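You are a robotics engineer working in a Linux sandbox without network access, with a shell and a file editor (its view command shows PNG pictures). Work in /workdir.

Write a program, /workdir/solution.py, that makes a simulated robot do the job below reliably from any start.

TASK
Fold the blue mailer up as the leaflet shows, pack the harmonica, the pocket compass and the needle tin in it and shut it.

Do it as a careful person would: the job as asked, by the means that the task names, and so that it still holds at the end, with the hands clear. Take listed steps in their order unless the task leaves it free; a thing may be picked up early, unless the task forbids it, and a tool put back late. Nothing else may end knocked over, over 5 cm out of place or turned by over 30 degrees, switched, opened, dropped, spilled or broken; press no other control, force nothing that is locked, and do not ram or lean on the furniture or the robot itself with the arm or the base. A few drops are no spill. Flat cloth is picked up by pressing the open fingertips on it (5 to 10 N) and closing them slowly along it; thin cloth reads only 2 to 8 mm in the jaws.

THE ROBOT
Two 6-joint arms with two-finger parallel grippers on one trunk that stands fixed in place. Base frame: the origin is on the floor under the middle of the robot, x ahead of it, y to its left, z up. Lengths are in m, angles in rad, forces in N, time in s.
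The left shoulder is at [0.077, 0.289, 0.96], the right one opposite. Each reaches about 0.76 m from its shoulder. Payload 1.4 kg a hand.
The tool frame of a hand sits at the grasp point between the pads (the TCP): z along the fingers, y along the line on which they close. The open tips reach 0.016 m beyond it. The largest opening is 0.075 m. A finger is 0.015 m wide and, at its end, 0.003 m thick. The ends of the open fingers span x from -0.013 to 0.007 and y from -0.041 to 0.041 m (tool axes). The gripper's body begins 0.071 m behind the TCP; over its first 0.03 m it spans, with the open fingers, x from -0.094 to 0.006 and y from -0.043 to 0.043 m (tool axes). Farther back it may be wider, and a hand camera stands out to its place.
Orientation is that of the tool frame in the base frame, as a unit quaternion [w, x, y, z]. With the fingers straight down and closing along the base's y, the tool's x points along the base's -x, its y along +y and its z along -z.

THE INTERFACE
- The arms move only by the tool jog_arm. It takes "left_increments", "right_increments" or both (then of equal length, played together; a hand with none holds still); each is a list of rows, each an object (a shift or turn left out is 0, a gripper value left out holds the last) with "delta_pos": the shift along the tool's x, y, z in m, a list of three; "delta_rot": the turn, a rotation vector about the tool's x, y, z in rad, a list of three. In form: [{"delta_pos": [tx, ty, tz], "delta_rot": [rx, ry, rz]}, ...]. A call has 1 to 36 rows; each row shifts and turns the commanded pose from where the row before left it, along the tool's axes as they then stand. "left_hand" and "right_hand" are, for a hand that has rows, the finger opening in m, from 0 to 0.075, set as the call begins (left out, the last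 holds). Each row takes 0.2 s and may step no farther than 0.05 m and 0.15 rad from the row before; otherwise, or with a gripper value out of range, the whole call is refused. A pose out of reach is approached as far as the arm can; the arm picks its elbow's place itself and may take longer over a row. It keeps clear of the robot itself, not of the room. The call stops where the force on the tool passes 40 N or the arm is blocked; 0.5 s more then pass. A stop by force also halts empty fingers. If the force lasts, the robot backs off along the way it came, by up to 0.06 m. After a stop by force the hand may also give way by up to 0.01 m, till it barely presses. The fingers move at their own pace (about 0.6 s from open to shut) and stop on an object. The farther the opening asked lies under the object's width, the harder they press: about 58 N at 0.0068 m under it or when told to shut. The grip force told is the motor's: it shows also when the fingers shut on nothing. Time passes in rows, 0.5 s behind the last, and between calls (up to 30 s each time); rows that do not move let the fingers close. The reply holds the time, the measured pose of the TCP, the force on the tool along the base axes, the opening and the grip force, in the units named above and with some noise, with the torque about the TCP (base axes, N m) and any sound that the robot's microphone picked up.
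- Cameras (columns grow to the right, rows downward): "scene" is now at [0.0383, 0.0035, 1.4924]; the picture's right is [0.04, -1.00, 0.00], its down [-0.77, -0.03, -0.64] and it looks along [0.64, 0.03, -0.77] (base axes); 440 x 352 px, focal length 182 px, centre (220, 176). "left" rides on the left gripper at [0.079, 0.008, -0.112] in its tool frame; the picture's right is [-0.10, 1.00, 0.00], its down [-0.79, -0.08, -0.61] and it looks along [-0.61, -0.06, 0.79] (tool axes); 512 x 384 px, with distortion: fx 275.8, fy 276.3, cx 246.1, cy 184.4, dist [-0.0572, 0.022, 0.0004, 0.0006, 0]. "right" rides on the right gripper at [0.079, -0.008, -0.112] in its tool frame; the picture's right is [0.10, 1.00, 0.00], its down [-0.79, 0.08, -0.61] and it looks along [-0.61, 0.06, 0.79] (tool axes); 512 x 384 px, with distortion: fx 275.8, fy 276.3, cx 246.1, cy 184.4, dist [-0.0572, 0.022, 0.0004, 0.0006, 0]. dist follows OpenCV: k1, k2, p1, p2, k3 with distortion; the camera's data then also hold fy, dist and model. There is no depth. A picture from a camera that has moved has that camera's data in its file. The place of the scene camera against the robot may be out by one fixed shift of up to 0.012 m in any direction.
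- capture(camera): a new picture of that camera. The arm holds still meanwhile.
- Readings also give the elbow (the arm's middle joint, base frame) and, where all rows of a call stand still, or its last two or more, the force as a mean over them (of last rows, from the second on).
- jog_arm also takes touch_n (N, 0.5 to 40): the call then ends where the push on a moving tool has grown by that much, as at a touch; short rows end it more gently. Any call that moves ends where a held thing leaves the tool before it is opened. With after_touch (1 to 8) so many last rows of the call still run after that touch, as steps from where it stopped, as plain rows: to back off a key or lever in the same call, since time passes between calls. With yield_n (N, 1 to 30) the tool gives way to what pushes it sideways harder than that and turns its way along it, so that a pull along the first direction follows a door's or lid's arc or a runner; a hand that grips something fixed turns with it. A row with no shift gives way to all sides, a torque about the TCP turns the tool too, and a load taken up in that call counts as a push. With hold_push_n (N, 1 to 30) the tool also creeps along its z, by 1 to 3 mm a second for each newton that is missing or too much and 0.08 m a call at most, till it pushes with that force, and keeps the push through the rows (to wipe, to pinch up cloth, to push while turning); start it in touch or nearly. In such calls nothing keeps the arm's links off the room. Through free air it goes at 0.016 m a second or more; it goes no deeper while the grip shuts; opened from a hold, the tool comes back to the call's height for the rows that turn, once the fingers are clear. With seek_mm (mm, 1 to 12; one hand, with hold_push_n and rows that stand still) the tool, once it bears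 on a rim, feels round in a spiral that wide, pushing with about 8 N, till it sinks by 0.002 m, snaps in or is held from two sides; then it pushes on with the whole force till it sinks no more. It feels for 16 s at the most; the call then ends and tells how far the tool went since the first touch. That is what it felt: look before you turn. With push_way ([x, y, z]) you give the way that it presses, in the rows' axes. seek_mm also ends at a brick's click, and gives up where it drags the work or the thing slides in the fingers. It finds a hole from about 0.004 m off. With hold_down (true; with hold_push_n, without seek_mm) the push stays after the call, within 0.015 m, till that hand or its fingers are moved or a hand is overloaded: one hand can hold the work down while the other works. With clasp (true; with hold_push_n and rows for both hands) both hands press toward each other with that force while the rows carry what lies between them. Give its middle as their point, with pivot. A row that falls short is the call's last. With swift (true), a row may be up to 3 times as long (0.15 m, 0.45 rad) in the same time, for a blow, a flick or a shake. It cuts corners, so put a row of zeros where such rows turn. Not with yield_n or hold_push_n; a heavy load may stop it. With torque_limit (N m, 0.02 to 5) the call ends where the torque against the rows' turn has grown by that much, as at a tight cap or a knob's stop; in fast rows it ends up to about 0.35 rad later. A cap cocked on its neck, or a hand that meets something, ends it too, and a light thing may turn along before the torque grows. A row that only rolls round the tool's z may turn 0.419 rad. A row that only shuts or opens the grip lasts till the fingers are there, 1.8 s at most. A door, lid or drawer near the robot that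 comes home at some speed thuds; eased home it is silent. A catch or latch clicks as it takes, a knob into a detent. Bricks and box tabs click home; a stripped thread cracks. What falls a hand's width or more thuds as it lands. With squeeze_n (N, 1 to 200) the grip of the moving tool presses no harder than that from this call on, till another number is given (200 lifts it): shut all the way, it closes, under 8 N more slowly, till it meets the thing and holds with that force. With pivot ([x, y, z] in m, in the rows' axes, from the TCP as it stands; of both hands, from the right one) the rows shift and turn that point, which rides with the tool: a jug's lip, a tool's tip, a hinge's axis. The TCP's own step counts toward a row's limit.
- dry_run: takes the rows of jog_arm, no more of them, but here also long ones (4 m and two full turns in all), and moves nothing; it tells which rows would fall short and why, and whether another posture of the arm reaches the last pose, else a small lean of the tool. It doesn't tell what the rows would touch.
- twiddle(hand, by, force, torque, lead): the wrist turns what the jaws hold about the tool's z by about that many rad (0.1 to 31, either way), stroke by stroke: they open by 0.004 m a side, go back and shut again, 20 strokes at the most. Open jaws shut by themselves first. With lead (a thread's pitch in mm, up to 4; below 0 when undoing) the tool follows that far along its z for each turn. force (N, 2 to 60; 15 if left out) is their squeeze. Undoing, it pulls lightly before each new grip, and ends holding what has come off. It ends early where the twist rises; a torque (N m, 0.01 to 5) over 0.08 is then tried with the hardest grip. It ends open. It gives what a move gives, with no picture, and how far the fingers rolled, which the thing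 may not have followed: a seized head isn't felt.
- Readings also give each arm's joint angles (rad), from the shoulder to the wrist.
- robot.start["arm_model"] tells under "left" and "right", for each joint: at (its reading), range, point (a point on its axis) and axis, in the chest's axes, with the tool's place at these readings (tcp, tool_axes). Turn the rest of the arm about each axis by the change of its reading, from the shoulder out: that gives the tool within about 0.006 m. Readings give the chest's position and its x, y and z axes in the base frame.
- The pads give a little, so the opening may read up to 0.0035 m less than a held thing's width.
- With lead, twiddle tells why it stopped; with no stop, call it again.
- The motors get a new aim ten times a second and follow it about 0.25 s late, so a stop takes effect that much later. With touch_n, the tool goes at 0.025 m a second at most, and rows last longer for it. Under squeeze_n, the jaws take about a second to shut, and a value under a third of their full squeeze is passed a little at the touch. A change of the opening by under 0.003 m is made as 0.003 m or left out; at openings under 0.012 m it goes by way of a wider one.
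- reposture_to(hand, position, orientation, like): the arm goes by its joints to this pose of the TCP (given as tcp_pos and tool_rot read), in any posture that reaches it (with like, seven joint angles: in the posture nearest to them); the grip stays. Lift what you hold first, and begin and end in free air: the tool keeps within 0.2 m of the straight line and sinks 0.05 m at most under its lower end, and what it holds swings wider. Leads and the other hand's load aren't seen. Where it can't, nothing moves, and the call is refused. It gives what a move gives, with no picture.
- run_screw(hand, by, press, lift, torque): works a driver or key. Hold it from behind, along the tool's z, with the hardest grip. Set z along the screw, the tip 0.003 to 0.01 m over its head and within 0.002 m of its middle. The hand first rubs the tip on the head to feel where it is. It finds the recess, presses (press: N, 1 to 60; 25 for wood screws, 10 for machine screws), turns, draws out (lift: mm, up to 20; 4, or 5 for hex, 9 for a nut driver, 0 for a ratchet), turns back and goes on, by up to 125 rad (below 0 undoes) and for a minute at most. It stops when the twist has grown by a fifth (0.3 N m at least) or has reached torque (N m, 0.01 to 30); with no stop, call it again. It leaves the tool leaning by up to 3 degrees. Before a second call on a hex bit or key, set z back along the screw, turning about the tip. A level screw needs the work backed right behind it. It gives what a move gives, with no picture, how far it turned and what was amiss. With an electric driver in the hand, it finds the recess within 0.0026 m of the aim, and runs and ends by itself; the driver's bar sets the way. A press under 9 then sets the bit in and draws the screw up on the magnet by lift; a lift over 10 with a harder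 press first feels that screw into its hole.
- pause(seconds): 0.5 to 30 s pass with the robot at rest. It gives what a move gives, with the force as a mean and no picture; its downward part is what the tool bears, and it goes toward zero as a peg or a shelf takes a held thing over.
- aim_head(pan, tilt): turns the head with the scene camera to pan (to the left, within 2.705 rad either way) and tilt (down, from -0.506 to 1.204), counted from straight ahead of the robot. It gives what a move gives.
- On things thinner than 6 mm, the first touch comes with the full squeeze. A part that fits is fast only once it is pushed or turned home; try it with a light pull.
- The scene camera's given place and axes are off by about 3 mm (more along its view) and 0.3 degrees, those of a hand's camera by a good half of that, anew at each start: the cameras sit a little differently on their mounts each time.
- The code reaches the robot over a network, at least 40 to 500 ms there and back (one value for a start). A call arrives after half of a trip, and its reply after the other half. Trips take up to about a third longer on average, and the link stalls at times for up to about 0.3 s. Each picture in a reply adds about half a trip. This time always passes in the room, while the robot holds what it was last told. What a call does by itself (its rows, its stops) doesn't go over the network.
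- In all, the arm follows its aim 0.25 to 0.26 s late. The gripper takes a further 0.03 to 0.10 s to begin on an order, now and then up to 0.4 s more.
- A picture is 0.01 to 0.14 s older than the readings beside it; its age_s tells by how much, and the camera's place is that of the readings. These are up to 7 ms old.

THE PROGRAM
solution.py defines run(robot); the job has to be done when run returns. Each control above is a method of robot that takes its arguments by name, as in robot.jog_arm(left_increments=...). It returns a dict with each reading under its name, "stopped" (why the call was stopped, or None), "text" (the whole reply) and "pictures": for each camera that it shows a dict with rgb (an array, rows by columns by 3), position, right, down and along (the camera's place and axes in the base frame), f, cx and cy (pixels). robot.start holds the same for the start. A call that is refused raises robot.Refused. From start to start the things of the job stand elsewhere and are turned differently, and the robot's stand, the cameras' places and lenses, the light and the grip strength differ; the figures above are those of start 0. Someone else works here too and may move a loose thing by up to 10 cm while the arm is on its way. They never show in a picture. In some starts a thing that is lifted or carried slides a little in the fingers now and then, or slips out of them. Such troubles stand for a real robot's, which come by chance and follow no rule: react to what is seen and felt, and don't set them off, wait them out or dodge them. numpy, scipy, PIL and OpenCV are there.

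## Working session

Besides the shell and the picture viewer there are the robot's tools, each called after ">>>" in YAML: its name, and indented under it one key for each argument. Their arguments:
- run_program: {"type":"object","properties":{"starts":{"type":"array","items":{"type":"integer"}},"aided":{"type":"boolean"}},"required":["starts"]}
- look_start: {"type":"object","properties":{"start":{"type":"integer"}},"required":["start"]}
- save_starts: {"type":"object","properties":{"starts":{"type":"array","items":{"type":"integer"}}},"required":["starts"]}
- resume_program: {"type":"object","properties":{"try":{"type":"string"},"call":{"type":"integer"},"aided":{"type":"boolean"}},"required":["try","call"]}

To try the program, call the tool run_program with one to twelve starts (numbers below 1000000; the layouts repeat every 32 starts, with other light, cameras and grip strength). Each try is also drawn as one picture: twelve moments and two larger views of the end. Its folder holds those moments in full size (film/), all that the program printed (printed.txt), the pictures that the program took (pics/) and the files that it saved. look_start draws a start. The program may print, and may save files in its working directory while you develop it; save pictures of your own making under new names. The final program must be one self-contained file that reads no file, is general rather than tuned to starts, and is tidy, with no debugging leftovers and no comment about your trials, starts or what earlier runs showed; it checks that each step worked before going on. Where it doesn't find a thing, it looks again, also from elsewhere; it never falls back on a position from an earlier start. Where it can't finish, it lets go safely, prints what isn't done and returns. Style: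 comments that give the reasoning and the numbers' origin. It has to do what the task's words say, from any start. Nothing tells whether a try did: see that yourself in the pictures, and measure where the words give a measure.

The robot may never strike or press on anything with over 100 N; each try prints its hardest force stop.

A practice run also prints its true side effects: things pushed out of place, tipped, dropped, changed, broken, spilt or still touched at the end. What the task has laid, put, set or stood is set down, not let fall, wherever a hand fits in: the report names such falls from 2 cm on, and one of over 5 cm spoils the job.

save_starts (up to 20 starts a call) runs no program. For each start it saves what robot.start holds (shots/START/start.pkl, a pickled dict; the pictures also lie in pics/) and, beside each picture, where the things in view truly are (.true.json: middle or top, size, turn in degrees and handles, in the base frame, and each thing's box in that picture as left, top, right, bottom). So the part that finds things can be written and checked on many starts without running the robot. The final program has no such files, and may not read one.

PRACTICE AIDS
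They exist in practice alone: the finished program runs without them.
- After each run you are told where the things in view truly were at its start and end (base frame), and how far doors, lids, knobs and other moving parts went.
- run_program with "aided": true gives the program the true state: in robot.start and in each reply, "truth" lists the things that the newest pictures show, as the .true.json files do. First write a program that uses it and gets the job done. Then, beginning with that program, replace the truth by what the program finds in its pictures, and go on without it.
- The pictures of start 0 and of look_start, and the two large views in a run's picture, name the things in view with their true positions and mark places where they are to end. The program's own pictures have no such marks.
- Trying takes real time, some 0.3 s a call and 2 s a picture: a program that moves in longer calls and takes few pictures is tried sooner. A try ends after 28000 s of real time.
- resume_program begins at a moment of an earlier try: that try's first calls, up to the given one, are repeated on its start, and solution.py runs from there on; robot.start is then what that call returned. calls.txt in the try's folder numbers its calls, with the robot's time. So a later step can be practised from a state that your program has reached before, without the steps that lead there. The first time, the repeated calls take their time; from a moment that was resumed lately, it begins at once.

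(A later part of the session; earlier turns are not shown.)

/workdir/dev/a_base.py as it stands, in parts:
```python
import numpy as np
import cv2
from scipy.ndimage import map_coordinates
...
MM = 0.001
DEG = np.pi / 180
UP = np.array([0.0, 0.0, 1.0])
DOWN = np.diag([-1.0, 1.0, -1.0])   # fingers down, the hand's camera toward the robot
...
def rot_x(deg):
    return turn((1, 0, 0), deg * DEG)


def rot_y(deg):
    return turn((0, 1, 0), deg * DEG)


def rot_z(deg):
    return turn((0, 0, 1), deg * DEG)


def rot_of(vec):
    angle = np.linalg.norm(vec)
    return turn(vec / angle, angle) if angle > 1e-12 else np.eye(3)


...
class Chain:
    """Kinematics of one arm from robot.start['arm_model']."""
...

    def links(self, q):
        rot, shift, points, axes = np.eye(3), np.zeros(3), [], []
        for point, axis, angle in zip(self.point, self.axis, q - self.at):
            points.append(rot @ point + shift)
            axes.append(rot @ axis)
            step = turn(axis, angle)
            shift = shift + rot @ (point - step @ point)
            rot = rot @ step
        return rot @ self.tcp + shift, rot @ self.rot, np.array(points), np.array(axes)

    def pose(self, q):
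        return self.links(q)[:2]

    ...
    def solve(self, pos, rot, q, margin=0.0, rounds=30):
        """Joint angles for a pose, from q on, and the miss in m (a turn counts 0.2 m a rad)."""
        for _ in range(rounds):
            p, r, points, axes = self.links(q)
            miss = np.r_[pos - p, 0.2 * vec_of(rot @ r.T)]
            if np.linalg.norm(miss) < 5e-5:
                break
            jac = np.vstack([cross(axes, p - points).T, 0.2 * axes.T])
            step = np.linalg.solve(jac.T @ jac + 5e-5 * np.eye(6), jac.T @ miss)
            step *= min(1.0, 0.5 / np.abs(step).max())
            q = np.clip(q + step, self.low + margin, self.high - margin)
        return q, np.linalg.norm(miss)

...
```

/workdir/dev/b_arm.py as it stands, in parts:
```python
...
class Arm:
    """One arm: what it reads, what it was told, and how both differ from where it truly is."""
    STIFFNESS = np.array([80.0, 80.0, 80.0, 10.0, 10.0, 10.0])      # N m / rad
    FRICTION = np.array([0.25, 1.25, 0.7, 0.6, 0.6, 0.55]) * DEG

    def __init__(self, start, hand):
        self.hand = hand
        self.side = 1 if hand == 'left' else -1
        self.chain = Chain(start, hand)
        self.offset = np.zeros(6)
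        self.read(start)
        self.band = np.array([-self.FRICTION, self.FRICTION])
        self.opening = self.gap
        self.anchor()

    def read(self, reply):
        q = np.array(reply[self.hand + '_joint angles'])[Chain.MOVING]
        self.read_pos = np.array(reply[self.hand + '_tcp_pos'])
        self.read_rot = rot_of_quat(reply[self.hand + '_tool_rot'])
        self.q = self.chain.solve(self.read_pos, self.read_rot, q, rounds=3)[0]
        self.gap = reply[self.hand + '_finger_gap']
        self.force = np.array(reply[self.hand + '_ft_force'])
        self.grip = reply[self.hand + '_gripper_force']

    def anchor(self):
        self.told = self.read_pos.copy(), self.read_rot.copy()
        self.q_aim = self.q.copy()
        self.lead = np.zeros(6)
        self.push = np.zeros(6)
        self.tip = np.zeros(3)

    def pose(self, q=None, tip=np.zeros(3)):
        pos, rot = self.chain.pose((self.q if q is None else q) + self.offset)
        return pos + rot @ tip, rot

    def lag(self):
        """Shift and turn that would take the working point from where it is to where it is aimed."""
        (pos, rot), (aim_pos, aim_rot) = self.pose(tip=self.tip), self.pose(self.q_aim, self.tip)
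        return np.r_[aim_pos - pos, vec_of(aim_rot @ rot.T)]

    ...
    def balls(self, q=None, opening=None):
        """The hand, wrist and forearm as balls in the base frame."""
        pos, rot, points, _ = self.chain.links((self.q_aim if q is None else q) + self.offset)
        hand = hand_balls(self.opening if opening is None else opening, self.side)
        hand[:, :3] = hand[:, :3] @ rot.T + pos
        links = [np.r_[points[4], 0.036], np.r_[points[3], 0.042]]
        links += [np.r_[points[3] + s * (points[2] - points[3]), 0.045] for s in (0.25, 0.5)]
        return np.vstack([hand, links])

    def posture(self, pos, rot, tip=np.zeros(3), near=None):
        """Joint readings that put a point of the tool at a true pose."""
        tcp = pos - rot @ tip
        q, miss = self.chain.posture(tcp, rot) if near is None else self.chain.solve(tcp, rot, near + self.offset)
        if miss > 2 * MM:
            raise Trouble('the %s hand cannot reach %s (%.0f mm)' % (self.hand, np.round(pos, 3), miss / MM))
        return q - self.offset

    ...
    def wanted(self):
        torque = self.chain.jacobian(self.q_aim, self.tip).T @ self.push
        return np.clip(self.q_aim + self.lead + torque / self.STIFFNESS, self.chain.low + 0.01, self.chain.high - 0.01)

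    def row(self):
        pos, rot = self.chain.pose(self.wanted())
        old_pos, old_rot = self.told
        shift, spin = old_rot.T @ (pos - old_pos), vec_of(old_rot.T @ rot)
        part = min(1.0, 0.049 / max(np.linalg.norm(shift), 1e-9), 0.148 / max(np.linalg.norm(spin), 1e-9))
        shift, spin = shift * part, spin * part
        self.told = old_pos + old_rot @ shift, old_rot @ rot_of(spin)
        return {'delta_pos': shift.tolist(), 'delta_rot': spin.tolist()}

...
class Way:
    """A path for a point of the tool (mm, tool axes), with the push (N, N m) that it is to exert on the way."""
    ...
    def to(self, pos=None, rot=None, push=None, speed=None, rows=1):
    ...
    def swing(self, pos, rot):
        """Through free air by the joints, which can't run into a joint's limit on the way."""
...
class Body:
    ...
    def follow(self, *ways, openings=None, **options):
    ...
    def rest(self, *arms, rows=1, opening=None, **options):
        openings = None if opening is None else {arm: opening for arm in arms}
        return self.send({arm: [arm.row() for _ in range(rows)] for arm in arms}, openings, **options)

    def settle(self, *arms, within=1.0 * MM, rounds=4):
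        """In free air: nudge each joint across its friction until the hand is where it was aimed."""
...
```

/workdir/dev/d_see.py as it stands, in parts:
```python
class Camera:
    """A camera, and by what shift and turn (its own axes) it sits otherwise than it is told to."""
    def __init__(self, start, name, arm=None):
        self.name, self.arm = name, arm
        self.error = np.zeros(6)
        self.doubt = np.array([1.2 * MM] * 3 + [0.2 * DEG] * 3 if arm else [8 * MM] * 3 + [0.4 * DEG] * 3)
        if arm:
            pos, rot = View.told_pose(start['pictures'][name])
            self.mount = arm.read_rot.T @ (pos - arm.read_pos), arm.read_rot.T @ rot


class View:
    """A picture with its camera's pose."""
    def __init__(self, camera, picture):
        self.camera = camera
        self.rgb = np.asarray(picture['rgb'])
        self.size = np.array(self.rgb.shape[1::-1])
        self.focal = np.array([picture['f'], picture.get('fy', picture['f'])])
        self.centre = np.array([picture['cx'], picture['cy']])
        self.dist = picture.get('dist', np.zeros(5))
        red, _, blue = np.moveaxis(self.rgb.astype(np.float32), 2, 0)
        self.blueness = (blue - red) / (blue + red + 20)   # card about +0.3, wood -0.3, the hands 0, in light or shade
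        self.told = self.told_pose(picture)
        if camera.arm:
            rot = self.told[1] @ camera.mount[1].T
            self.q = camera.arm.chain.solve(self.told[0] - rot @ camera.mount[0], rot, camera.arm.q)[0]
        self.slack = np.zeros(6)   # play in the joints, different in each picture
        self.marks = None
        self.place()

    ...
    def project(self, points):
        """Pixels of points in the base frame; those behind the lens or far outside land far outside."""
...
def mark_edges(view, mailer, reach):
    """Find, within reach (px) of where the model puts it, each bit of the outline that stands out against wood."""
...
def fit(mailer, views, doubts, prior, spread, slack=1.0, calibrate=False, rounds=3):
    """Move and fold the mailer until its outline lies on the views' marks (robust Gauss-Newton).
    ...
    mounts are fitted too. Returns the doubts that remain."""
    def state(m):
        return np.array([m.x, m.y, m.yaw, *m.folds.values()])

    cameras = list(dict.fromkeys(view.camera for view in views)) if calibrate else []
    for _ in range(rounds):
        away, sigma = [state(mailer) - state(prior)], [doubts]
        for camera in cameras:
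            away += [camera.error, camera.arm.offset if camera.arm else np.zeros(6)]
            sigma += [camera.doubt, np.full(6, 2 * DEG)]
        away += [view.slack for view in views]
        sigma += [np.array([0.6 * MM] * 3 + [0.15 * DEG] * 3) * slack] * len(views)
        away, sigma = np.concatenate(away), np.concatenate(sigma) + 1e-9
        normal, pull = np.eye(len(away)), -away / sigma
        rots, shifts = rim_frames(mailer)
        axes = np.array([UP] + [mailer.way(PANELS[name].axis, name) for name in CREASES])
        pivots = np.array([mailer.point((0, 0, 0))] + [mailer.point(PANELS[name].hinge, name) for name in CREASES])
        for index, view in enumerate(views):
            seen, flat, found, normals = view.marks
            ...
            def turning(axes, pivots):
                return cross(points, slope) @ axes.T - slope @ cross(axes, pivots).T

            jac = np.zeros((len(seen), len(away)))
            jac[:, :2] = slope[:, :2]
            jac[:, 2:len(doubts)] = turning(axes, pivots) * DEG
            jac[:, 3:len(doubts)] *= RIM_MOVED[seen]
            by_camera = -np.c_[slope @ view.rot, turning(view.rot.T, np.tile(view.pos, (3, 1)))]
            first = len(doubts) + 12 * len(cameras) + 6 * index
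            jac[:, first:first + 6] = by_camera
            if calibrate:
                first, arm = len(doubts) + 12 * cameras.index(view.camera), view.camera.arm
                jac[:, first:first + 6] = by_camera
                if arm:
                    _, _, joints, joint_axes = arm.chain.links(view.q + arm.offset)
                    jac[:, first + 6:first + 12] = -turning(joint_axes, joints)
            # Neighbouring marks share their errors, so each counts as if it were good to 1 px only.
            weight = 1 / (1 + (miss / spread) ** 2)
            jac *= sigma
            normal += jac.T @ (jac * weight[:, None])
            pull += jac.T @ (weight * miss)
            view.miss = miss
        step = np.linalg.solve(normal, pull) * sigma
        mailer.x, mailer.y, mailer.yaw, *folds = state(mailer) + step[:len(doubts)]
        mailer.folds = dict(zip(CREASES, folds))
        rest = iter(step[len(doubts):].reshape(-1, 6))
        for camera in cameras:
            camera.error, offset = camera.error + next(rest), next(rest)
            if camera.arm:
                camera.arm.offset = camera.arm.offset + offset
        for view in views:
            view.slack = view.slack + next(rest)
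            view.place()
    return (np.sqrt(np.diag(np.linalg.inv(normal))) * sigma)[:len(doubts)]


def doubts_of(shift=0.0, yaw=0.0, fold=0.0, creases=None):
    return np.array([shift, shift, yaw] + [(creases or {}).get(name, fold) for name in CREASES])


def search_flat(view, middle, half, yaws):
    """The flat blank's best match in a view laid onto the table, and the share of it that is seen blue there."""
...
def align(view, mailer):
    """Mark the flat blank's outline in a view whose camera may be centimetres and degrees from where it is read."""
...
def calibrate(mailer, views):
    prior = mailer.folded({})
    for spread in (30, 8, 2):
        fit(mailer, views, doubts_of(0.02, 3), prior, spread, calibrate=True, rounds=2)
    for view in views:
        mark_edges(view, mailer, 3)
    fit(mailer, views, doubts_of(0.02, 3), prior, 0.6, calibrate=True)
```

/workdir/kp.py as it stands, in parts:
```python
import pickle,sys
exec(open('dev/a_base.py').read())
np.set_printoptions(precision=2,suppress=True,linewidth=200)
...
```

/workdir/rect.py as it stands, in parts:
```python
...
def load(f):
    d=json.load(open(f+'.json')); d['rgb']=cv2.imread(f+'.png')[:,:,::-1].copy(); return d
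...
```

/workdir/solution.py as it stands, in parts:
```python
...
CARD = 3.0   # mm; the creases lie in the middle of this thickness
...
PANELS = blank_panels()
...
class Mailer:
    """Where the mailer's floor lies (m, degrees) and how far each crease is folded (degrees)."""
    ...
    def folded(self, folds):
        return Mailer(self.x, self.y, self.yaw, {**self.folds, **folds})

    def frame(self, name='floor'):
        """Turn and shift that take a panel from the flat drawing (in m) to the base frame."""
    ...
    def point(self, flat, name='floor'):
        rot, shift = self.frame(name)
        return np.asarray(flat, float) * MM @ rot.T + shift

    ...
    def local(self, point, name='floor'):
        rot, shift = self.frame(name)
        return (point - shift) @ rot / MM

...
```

```bash
cd /workdir && cat dev/e8.py dev/e9.py cal3.py && cat dev/e6.py && cat last.sh && ls runs runs/016 | head -50
```

```text
def looking(target, dist, azimuth, elevation, roll, camera):
    """Tool pose whose camera looks at target from that direction."""
    along=-np.array([C(elevation)*C(azimuth),C(elevation)*S(azimuth),S(elevation)])
    right=unit(cross(UP,along));down=cross(along,right)
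    rot=np.array([right,down,along]).T@rot_z(roll)
    tool=rot@camera.mount[1].T
    return target-along*dist-tool@camera.mount[0],tool
def main(robot):
    B=Body(robot);L,R=B.left,B.right
    cams={a:Camera(robot.start,a.hand,a) for a in B.arms};head=Camera(robot.start,'scene')
    def look(c): 
        r=robot.capture(camera=c.name);return View(c,r['pictures'][c.name])
    def ready(a): return Way(a).swing(np.array([0.30,0.36*a.side,0.97]),rot_z(-15*a.side)@DOWN)
    B.follow(ready(L),ready(R));B.settle(L,R)
    robot.aim_head(pan=0.0,tilt=1.05)
    sv=look(head)
    M,share=search_flat(sv,(0.43,0.0),0.3,np.arange(-180,180,4));print(M.x,M.y,M.yaw,share)
    P=M.folded({})
    for reach in(4,3,2):
        mark_edges(sv,M,reach);fit(M,[sv],doubts_of(.02,5),P,reach/4,slack=0)
    print(M.x,M.y,M.yaw,ang(B.reply));overlay(sv,M,'o_scene.png')
    views=[sv];mid=M.point((45,0,0))
    for a in B.arms:
        s=a.side
        for (x,y,z,yaw,pitch,lean) in[(0.32,0.14,0.93,-35,0,0),(0.26,0.05,0.88,-15,10,0),(0.30,0.0,0.90,0,20,25),(0.42,0.16,0.90,-80,10,0),(0.50,0.14,0.90,-110,0,-20),(0.36,0.20,0.84,-60,25,0),(0.30,-0.05,0.95,20,10,30)]:
            rot=rot_x(-lean*s)@rot_z(yaw*s)@rot_y(-pitch)@DOWN
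            pos=np.array([x+(mid[0]-0.47)*.5,y*s+mid[1]*.5,z])
            try: w=Way(a).swing(pos,rot)
            except Trouble as e: print(e);continue
            B.follow(w);B.settle(a,within=3*MM,rounds=1)
            v=look(cams[a]);align(v,M);views.append(v);print(a.hand,a.q/DEG,len(v.miss),'%.2f'%np.median(np.abs(v.miss)))
        B.follow(ready(a))
    calibrate(M,views)
    print(M.x,M.y,M.yaw,ang(B.reply))
    for a in B.arms: print(a.offset/DEG,cams[a].error*[1000,1000,1000,57,57,57],a.band/DEG)
    print(head.error*[1000,1000,1000,57,57,57])
    for i,v in enumerate(views):
        print(len(v.miss),'%.2f'%np.median(np.abs(v.miss)),v.slack*[1000,1000,1000,57,57,57]);overlay(v,M,'o_%02d.png'%i,1)
def main(robot):
    import pickle
    B=Body(robot);L,R=B.left,B.right
    cams={a:Camera(robot.start,a.hand,a) for a in B.arms};head=Camera(robot.start,'scene');T=[]
    def look(c): 
        r=robot.capture(camera=c.name);T.extend(r['truth']);return View(c,r['pictures'][c.name])
    def ready(a): return Way(a).swing(np.array([0.30,0.36*a.side,0.97]),rot_z(-15*a.side)@DOWN)
    B.follow(ready(L),ready(R));B.settle(L,R)
    robot.aim_head(pan=0.0,tilt=1.05)
    sv=look(head)
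    M,share=search_flat(sv,(0.43,0.0),0.3,np.arange(-180,180,4));P=M.folded({})
    for reach in(4,3,2):
        mark_edges(sv,M,reach);fit(M,[sv],doubts_of(.02,5),P,reach/4,slack=0)
    views=[sv];mid=M.point((45,0,0));rng=np.random.default_rng(1)
    pts=M.point(RIM_PLACE)
    for a in B.arms:
        s=a.side;n=0
        while n<18:
            yaw,pitch,lean=rng.uniform(-130,60),rng.uniform(-5,40),rng.uniform(-25,55)
            pos=np.array([rng.uniform(.3,.5),s*rng.uniform(-.05,.28),rng.uniform(.82,.92)])
            rot=rot_y(-pitch)@rot_x(-lean*s)@rot_z(yaw*s)@DOWN
            cp=pos+rot@cams[a].mount[0];loc=(pts-cp)@(rot@cams[a].mount[1])
            vis=(loc[:,2]>0.05)&(np.abs(loc[:,0])<.85*loc[:,2])&(loc[:,1]>-.62*loc[:,2])&(loc[:,1]<-.05*loc[:,2])
            if vis.mean()<.4: continue
            try: w=Way(a).swing(pos,rot)
            except Trouble as e: continue
            bs=[a.balls(st[0]) for st in w.steps]
            if min((b[:,2]-b[:,3]).min() for b in bs)<0.785 or min((b[:-2,0]-b[:-2,3]).min() for b in bs)<0.17 or max((b[:,0]+b[:,3]).max() for b in bs)>0.62: continue
            if min(room_between(b,B.other(a).balls()) for b in bs)<0.05: continue
            B.follow(w);B.rest(a)
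            v=look(cams[a]);align(v,M);v.cmd=a.wanted();views.append(v);n+=1
        B.follow(ready(a))
    calibrate(M,views)
    print(M.x,M.y,M.yaw,ang(B.reply))
    for a in B.arms: print(a.offset/DEG,cams[a].error*[1000,1000,1000,57,57,57])
    print(head.error*[1000,1000,1000,57,57,57])
    out=[]
    for v in views:
        out.append(dict(name=v.camera.name,q=getattr(v,'q',None),cmd=getattr(v,'cmd',None),marks=v.marks,told=v.told,pos=v.pos,rot=v.rot,miss=np.median(np.abs(v.miss))))
    pickle.dump((out,T,(M.x,M.y,M.yaw),robot.start),open('cal.pkl','wb'))
from lib import *
import pickle,sys,copy
from scipy.optimize import least_squares
D=pickle.load(open('v/cal2.pkl','rb'))
def grav(ch,q):
    p,R,P,A=ch.links(q);g=np.array([0,0,-9.81]);t=np.zeros(6)
    for m,c,n in((1.3,(P[1]+P[2])/2,2),(1.0,(P[2]+P[3])/2,3),(0.45,P[4],4),(0.4,P[5],5),(0.75,p+R@[-0.03,0,-0.1],6)):
        t[:n]+=[A[i]@np.cross(c-P[i],m*g) for i in range(n)]
    return t
for terms in sys.argv[1:]:
  print('=====',terms);tot=0
  for s,h,cd,mount,rows in D:
    ch=Chain.__new__(Chain);ch.__dict__=cd;G=[grav(ch,r[0]) for r in rows]
    def res(w,raw=False):
        o=[];E=[]
        for (q,cmd,p0,R0,Cv),t in zip(rows,G):
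            dq=w[:6].copy()
            if 'g' in terms: dq+=w[12:18]*t
            if 'b' in terms: dq+=w[18:24]*np.sign(q-cmd)
            if 's' in terms: dq+=w[24:30]*np.tanh(t/0.05)
            p,R=ch.pose(q+dq*DEG);tcp=p.copy()
            if 'm' in terms: Q=rot_of(np.r_[w[33:35],0]*DEG);p=Q@(p-ch.point[0])+ch.point[0]+w[30:33]*MM;R=Q@R
            p,R=p+R@mount[0],R@mount[1];p,R=p+R@w[6:9]*MM,R@rot_of(w[9:12]*DEG)
            e=np.r_[p0-p,vec_of(R0@R.T)]
            o.append(np.linalg.solve(np.linalg.cholesky(Cv+np.diag([.0003**2]*3+[.001**2]*3)),e));E.append(np.r_[(e[:3]+np.cross(e[3:],tcp-p))/MM,e[3:]/DEG])
        if raw: return np.array(E)
        return np.r_[np.concatenate(o),w[:6]/2,w[6:9]/2,w[9:12]/.3,w[12:30]/.5,w[30:33]/5,w[33:35]/1]
    f=least_squares(res,np.zeros(35),max_nfev=6);w=f.x;tot+=f.cost
    print(s,h[0],'%.0f'%f.cost,w[:6],w[6:12],*[w[a:b] for k,a,b in(('g',12,18),('b',18,24),('s',24,30),('m',30,35)) if k in terms],'rms',np.sqrt((res(w,1)**2).mean(0))[:3])
  print(tot)
def main(robot):
    B=Body(robot);L,R=B.left,B.right;cal0(B)
    F=Fr(0.397,0.024,15)
    rr=F.R@rot_x(35)@DOWN
    B.follow(Way(L).by([0,0.1,0]))
    B.follow(Way(R).to(tcp(F.p(0,-50,100),rr,[0,0,14]),rr).to(tcp(F.p(0,-50,15),rr,[0,0,14])),openings={R:0})
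    B.settle(R)
    B.follow(Way(R).to(tcp(F.p(0,-50,3),rr,[0,0,14]),speed=.005).to(push=[0,0,-20],rows=3));show(R,'hold')
    tilt=15;U=-25
    rl=F.R@rot_x(-tilt)@DOWN;tip=[0,38,14]
    B.follow(Way(L).to(tcp(F.p(U,235,80),rl,tip),rl).to(tcp(F.p(U,235,12),rl,tip)))
    B.settle(L);robot.capture(camera='left')
    def st(tag):
        p,r=L.pose();print(tag,'tip',F.inv(p+r@np.array(tip)*MM),'F',F.R.T@L.force,ang(B.reply,'low','lwt','liw'))
    B.follow(Way(L).to(tcp(F.p(U,230,0),rl,tip),push=[0,0,-2],speed=.004));st('down')
    B.follow(Way(L).to(tcp(F.p(U,219,0),rl,tip),push=[0,0,-.5],speed=.003));st('in')
    B.follow(Way(L).to(push=F.R@[0,-7,0],rows=3));st('push');robot.capture(camera='left')
    for a in[1,2,4,6,8,10,13,16,20,25,30,35]:
        b=c=0.7*a
        v=88+63*C(a)+7*C(a+b)+61.5*C(a+b+c);w=63*S(a)+7*S(a+b)+61.5*S(a+b+c)
        B.follow(Way(L).to(tcp(F.p(U,v,w),rl,tip),push=F.R@rot_x(a*0.7)@[0,-7,0.5],speed=.003));st('%d %.0f %.0f'%(a,v,w))
    robot.capture(camera='left')
    B.follow(Way(L).to(push=[0,0,0]).by(F.R@[0,0.07,-0.02],speed=0.01));st('off')
    for k in range(2):
        print(ang(robot.pause(seconds=5),'low','lwt','liw'))
    robot.capture(camera='left')
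#!/bin/bash
# usage: last.sh [first] [last] [cols] [scale]
cd /workdir; d=$(ls -d runs/* | sort -V | tail -1); echo $d; python3 mont.py v/a.png ${3:-4} ${4:-0.9} $(ls $d/pics/*png | sed -n ${1:-4},${2:-40}p)
runs:
002_start1
004_start0
005_start0
006_start0
007_start0
008_start0
009_start0
010_start0
011_start0
012_start0
013_start0
014_start0
015_start0
016_start0
016_start13
016_start18
016_start24ls: cannot access 'runs/016': No such file or directory
```

View /workdir/start0/pics/000_scene.png

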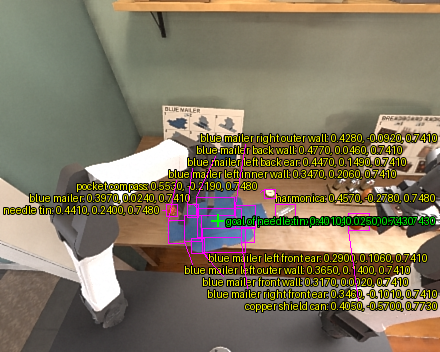

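```bash
cd /workdir && ls runs/01[0-5]_start0/pics runs/016_start0 | head -80; grep -l "Trouble" -r runs/*/printed.txt
```

```text
runs/010_start0/pics:
000_left.json
000_left.png
000_right.json
000_right.png
000_scene.json
000_scene.png
017_left.json
017_left.png
024_left.json
024_left.png
063_left.json
063_left.png

runs/011_start0/pics:
000_left.json
000_left.png
000_right.json
000_right.png
000_scene.json
000_scene.png

runs/012_start0/pics:
000_left.json
000_left.png
000_right.json
000_right.png
000_scene.json
000_scene.png
029_left.json
029_left.png
037_left.json
037_left.png
075_left.json
075_left.png

runs/013_start0/pics:
000_left.json
000_left.png
000_right.json
000_right.png
000_scene.json
000_scene.png
016_left.json
016_left.png
020_left.json
020_left.png
036_left.json
036_left.png
043_left.json
043_left.png

runs/014_start0/pics:
000_left.json
000_left.png
000_right.json
000_right.png
000_scene.json
000_scene.png

runs/015_start0/pics:
000_left.json
000_left.png
000_right.json
000_right.png
000_scene.json
000_scene.png
008_scene.json
008_scene.png
011_left.json
011_left.png
015_left.json
015_left.png
018_left.json
018_left.png
022_left.json
022_left.png
027_left.json
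027_left.png
030_left.json
runs/011_start0/printed.txt
```

```bash
cd /workdir && ls runs/013_start0 runs/013_start0/film; python3 mont.py v/a.png 2 1.3 runs/013_start0/pics/020_left.png runs/013_start0/pics/036_left.png runs/013_start0/pics/043_left.png runs/013_start0/pics/000_right.png; cat mont.py
```

```text
runs/013_start0:
calls.txt
film
film.png
log.pkl
pics
printed.txt
solution.py

runs/013_start0/film:
00_0s.png
01_6s.png
02_13s.png
03_18s.png
04_23s.png
05_29s.png
06_29s.png
07_36s.png
08_43s.png
09_48s.png
10_54s.png
11_54s.png
import sys
from PIL import Image, ImageDraw
import os
out=sys.argv[1]; cols=int(sys.argv[2]); sc=float(sys.argv[3]); fs=sys.argv[4:]
ims=[]
for f in fs:
    m=Image.open(f).convert('RGB')
    if ('left' in f or 'right' in f) and 'pics' in f: m=m.rotate(180)
    m=m.resize((int(m.width*sc),int(m.height*sc)),Image.LANCZOS)
    ImageDraw.Draw(m).text((3,3),os.path.basename(f),fill=(255,255,0))
    ims.append(m)
w=max(m.width for m in ims);h=max(m.height for m in ims)
W=Image.new('RGB',(w*cols,h*((len(ims)+cols-1)//cols)))
for i,m in enumerate(ims): W.paste(m,(i%cols*w,i//cols*h))
W.save(out)
```

View /workdir/v/a.png

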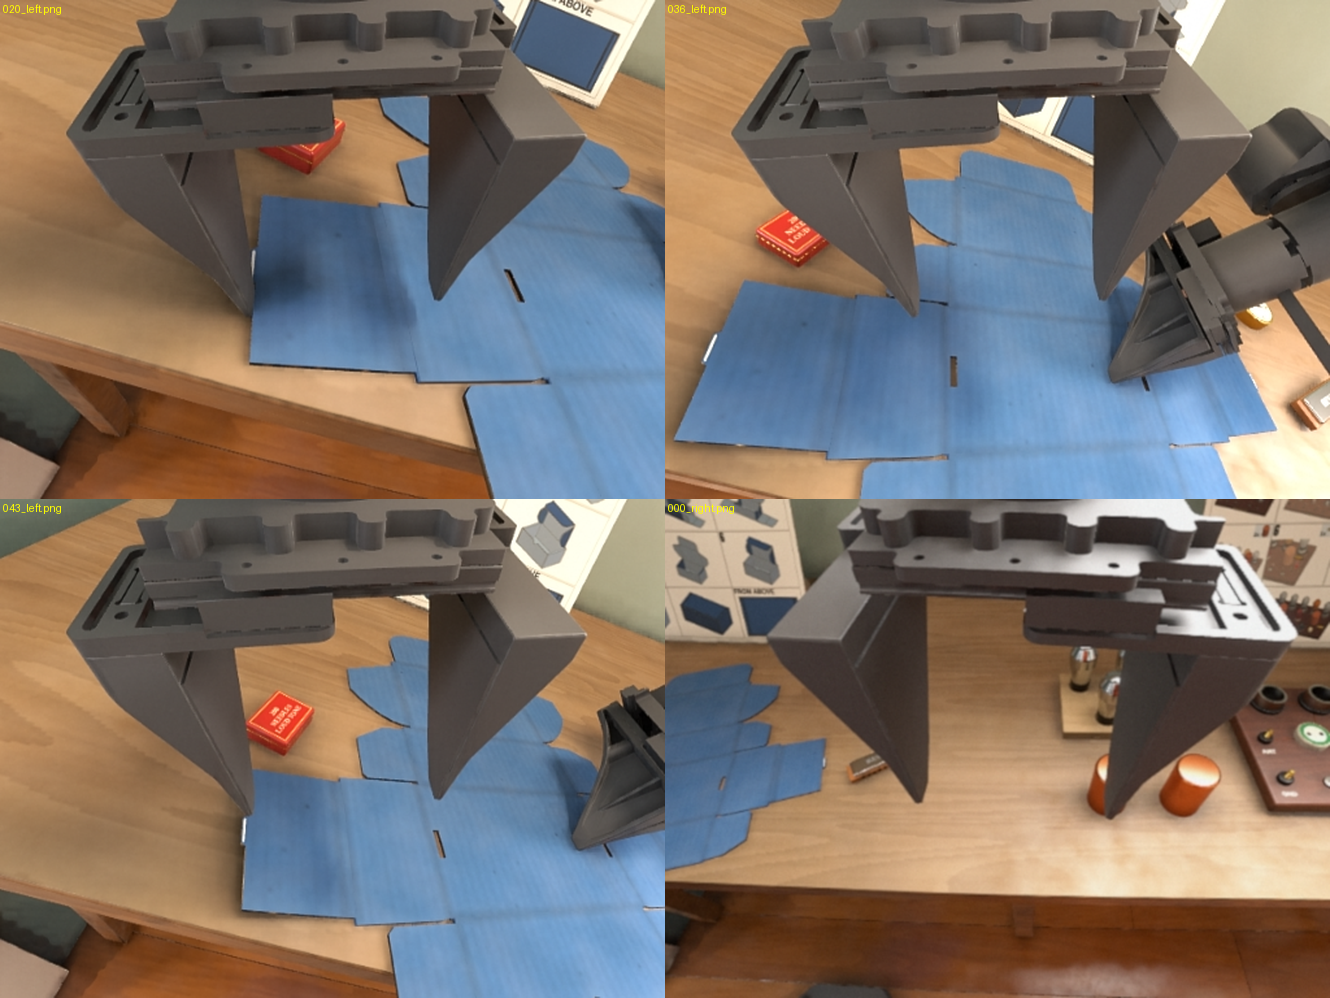

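```bash
cd /workdir && mkdir -p old/dev2 && cp dev/*.py old/dev2/ && rm dev/e?.py && python3 - <<'E'
import re
p='dev/a_base.py';s=open(p).read()
s=s.replace("import numpy as np\n","import copy\n\nimport numpy as np\n",1)
s=s.replace('''    def links(self, q):
''','''    def corrected(self, error):
        """The same arm with its joints' zeros off by error[:6], its foot shifted by error[6:9] and tilted by the rest."""
        twin, tilt, foot = copy.copy(self), rot_of(error[9:]), self.point[0]
        twin.at = self.at - error[:6]
        twin.point, twin.tcp = ((p - foot) @ tilt.T + foot + error[6:9] for p in (self.point, self.tcp))
        twin.axis, twin.rot = self.axis @ tilt.T, tilt @ self.rot
        return twin

    def links(self, q):
''')
open(p,'w').write(s)
p='dev/b_arm.py';s=open(p).read()
s=s.replace('''    FRICTION = np.array([0.25, 1.25, 0.7, 0.6, 0.6, 0.55]) * DEG
''','''    FRICTION = np.array([0.25, 1.25, 0.7, 0.6, 0.6, 0.55]) * DEG
    PLAY = np.array([0.13, 0.05, 0.0, 0.02, 0.05, 0.08]) * DEG
''')
s=s.replace('''        self.chain = Chain(start, hand)
        self.offset = np.zeros(6)
        self.read(start)
''','''        self.nominal = Chain(start, hand)
        self.correct(np.zeros(12))
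        self.q_told = np.array(start[hand + '_joint angles'])[Chain.MOVING]
        self.read(start)
''')
s=s.replace('''    def read(self, reply):
''','''    def correct(self, error):
        self.error, self.chain = error, self.nominal.corrected(error)

    def read(self, reply):
''')
s=s.replace('''        self.q = self.chain.solve(self.read_pos, self.read_rot, q, rounds=3)[0]
''','''        q = self.nominal.solve(self.read_pos, self.read_rot, q, rounds=3)[0]
        self.q = q - self.PLAY * np.tanh((self.q_told - q) / (0.1 * DEG))
''')
s=s.replace("self.chain.pose((self.q if q is None else q) + self.offset)","self.chain.pose(self.q if q is None else q)")
s=s.replace("self.chain.links((self.q_aim if q is None else q) + self.offset)","self.chain.links(self.q_aim if q is None else q)")
s=s.replace("self.chain.solve(tcp, rot, near + self.offset)","self.chain.solve(tcp, rot, near)")
s=s.replace("return q - self.offset","return q")
s=s.replace('''        pos, rot = self.chain.pose(self.wanted())
''','''        self.q_told = self.wanted()
        pos, rot = self.nominal.pose(self.q_told)
''')
s=s.replace("        self.q_aim = self.q.copy()\n","        self.q_aim = self.q_told = self.q.copy()\n")
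open(p,'w').write(s)
p='dev/d_see.py';s=open(p).read()
s=s.replace('''            rot = self.told[1] @ camera.mount[1].T
            self.q = camera.arm.chain.solve(self.told[0] - rot @ camera.mount[0], rot, camera.arm.q)[0]
''','''            self.q = camera.arm.q
''')
s=s.replace('''            away += [camera.error, camera.arm.offset if camera.arm else np.zeros(6)]
            sigma += [camera.doubt, np.full(6, 2 * DEG)]
''','''            away += [camera.error, camera.arm.error if camera.arm else np.zeros(12)]
            sigma += [camera.doubt, np.r_[[2 * DEG] * 6, 8 * MM, 8 * MM, 4 * MM, [0.6 * DEG] * 3]]
''')
s=s.replace("12 * len(cameras)","18 * len(cameras)").replace("12 * cameras.index","18 * cameras.index")
s=s.replace('''arm.chain.links(view.q + arm.offset)
                    jac[:, first + 6:first + 12] = -turning(joint_axes, joints)
''','''arm.chain.links(view.q)
                    jac[:, first + 6:first + 18] = -np.c_[turning(joint_axes, joints), slope, turning(np.eye(3), joints[[0] * 3])]
''')
s=s.replace('''            camera.error, offset = camera.error + next(rest), next(rest)
            if camera.arm:
                camera.arm.offset = camera.arm.offset + offset
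''','''            camera.error, error = camera.error + next(rest), np.r_[next(rest), next(rest)]
            if camera.arm:
                camera.arm.correct(camera.arm.error + error)
''')
s=s.replace("[1.2 * MM] * 3 + [0.2 * DEG] * 3 if arm","[1.5 * MM] * 3 + [0.2 * DEG] * 3 if arm")
open(p,'w').write(s)
E
cat > dev/log.py <<'E'

import pickle as _pickle, base64 as _b64, zlib as _zlib, traceback as _tb
class Logged:
    """dev only: counts calls"""
    def __init__(s, robot, n=0):
        s.r = robot; s.start = robot.start; s.Refused = robot.Refused; s.n = n; s.last = robot.start; s.truth = {}
    def __getattr__(s, n):
        if n.startswith('__'): raise AttributeError(n)
        f = getattr(s.r, n)
        def g(**k):
            s.n += 1
            r = f(**k); s.last = r
            for t in r.get('truth', []): s.truth[t['name']] = t
            return r
        return g
def _dump(o):
    if isinstance(o, (Arm, Body, Camera, Mailer, Chain, Job)) or type(o).__name__ in ('Thing',):
        return o
class _P(_pickle.Pickler):
    def persistent_id(s, o):
        if isinstance(o, Logged): return 'robot'
        if isinstance(o, type) and globals().get(o.__name__) is o and o.__module__ == __name__: return 'cls:' + o.__name__
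class _U(_pickle.Unpickler):
    def persistent_load(s, k):
        return s.robot if k == 'robot' else globals()[k[4:]]
def checkpoint(job, name):
    import io
    job.body.reply = None
    f = io.BytesIO(); _P(f).dump(job)
    n = job.body.robot.n
    open('state_%s.txt' % name, 'w').write('%d %s' % (n, _b64.b64encode(_zlib.compress(f.getvalue())).decode()))
    print('== checkpoint', name, 'call', n, 't', job.body.robot.last.get('t'))
def run(robot):
    import io
    if RESUME:
        n, blob = RESUME.split()
        robot = Logged(robot, int(n))
        u = _U(io.BytesIO(_zlib.decompress(_b64.b64decode(blob)))); u.robot = robot
        job = u.load()
    else:
        robot = Logged(robot); job = Job(robot)
    global ROBOT; ROBOT = robot
    try: main(job)
    except Trouble: print(_tb.format_exc()[-900:])
E
cat > mk.sh <<'E'
#!/bin/bash
# usage: mk.sh experiment [state file]
cd /workdir; (cat dev/[a-w]_*.py dev/x_util.py dev/$1.py; echo "RESUME = '$(cat ${2:-/dev/null})'"; cat dev/log.py) > solution.py; python3 -m py_compile solution.py; [ -n "$2" ] && echo "resume $(dirname $2) call $(cut -d' ' -f1 $2)"
E
cat > dev/m_job.py <<'E'


class Job:
    def __init__(self, robot):
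        self.robot = robot
        self.body = Body(robot)
        self.left, self.right = self.arms = self.body.arms
        self.eyes = {arm.hand: Camera(robot.start, arm.hand, arm) for arm in self.arms}
        self.head = Camera(robot.start, 'scene')
        self.box = None

    def look(self, arm=None):
        camera = self.eyes[arm.hand] if arm else self.head
        reply = self.robot.capture(camera=camera.name)
        if arm:
            arm.read(reply)
        return View(camera, reply['pictures'][camera.name])

    def aside(self, *arms):
        self.body.follow(*(Way(arm).swing(np.array([0.30, 0.36 * arm.side, 0.97]), rot_z(-15 * arm.side) @ DOWN) for arm in arms))

    def survey(self):
        body = self.body
        self.aside(*self.arms)
        body.settle(*self.arms)
        self.robot.aim_head(pan=0.0, tilt=1.05)
        views = [self.look()]
        box, share = search_flat(views[0], (0.43, 0.0), 0.3, np.arange(-180, 180, 4))
        prior = box.folded({})
        for reach in (4, 3, 2):
            mark_edges(views[0], box, reach)
            fit(box, views, doubts_of(0.02, 5), prior, reach / 4, slack=0)
        middle = box.point((45, 0, 0))
        for arm in self.arms:
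            for x, y, z, yaw, pitch, lean in [(0.32, 0.14, 0.93, -35, 0, 0), (0.26, 0.05, 0.88, -15, 10, 0), (0.30, 0.0, 0.90, 0, 20, 25),
                                              (0.42, 0.16, 0.90, -80, 10, 0), (0.50, 0.14, 0.90, -110, 0, -20), (0.40, 0.14, 0.84, -90, 45, 0),
                                              (0.36, 0.20, 0.84, -60, 25, 0), (0.36, 0.0, 0.84, 0, 10, 45), (0.30, -0.05, 0.95, 20, 10, 30)]:
                rot = rot_x(-lean * arm.side) @ rot_z(yaw * arm.side) @ rot_y(-pitch) @ DOWN
                pos = np.array([x + (middle[0] - 0.47) / 2, y * arm.side + middle[1] / 2, z])
                try:
                    way = Way(arm).swing(pos, rot)
                except Trouble as e:
                    print(e)
                    continue
                body.follow(way)
                body.settle(arm, within=3 * MM, rounds=1)
                views.append(self.look(arm))
                align(views[-1], box)
            self.aside(arm)
        calibrate(box, views)
        self.box = box
        return views
E
cat > dev/x_util.py <<'E'

np.set_printoptions(precision=1,suppress=True,linewidth=200)
def C(a): return np.cos(a*DEG)
def S(a): return np.sin(a*DEG)
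def show(arm,tag='',M=None):
    p,R=arm.pose(tip=arm.tip);Q=M.frame()[0].T if M else np.eye(3);lag=arm.lag()
    print(tag,arm.hand[0],'at',M.local(p) if M else p*1000,'lag',Q@lag[:3]*1000,Q@lag[3:]/DEG,'push',Q@arm.push[:3],'F',Q@arm.force,'gap %.1f'%(arm.gap*1000))
def short(k): return ''.join(w[0] for w in k.split())
def tfolds(): return {t['name'][12:]:t['now'] for t in ROBOT.truth.values() if 'now' in t and t['name'].startswith('blue mailer ')}
def ang(*names):
    T={short(k):v for k,v in tfolds().items()}
    m=ROBOT.truth.get('blue mailer')
    return ' '.join('%s=%s'%(n,T.get(n)) for n in (names or T))+(' | %s %s %s'%(m['centre'],m['yaw'],m['tilt']) if m else '')
def tmailer(M):
    m=ROBOT.truth['blue mailer']
    y=(m['yaw']+90-M.yaw+90)%180-90+M.yaw
    return Mailer(m['centre'][0],m['centre'][1],y,{**M.folds,**tfolds()})
def overlay(view,M,name=None,k=2):
    im=cv2.resize(view.rgb[:,:,::-1].copy(),None,fx=k,fy=k,interpolation=cv2.INTER_CUBIC)
    for n,p in PANELS.items():
        e=np.roll(p.outline,-1,axis=0)
        rim=np.concatenate([np.linspace(a,b,6,endpoint=False) for a,b in zip(p.outline,e)])
        px=view.project(M.point(rim+UP*CARD/2,n))
        cv2.polylines(im,[np.round((np.clip(px,-3e3,3e3)+.5)*k*8-4).astype(np.int32)],True,(0,255,255),1,cv2.LINE_AA,3)
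    if view.marks is not None:
        for p in view.marks[2]: cv2.circle(im,tuple(np.round((p+.5)*k*8-4).astype(int).tolist()),10,(0,0,255),-1,cv2.LINE_AA,3)
    if view.camera.arm: im=im[::-1,::-1].copy()
    if name: cv2.imwrite(name,im)
    return im
E
cat > dev/e1.py <<'E'
def main(J):
    views=J.survey();M=J.box;B=J.body
    print('%.4f %.4f %.1f'%(M.x,M.y,M.yaw),ang('fw'))
    for a in B.arms: print(a.error*([57.3]*6+[1000]*3+[57.3]*3),J.eyes[a.hand].error*[1000,1000,1000,57,57,57],a.band.ravel()/DEG)
    print(J.head.error*[1000,1000,1000,57,57,57])
    print('marks',[len(v.miss) for v in views]);print('slack',np.sqrt(np.mean([v.slack**2 for v in views],0))*[1000,1000,1000,570,570,570])
    checkpoint(J,'survey')
    for a in B.arms:
        s=a.side;out=[]
        for u,v,yaw,pitch,lean in[(0,0,-30,10,0),(0,0,0,0,35),(0,0,-80,35,0)]:
            rot=rot_x(-lean*s)@rot_z(yaw*s)@rot_y(-pitch)@DOWN
            B.follow(Way(a,(0,0,14)).swing(M.point((u,v,60)),rot),openings={a:0})
            B.follow(Way(a,(0,0,14)).to(M.point((u,v,10)),speed=.01));B.settle(a)
            B.follow(Way(a,(0,0,14)).to(M.point((u,v,3)),speed=.003).to(push=[0,0,-6],rows=3));B.rest(a)
            out.append(M.local(a.pose(tip=a.tip)[0])[2])
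            B.follow(Way(a,(0,0,14)).to(push=[0,0,0]).to(M.point((u,v,80))))
        print(a.hand,'touch',np.array(out))
        J.aside(a)
E
./mk.sh e1
```

```text
(no output)
```

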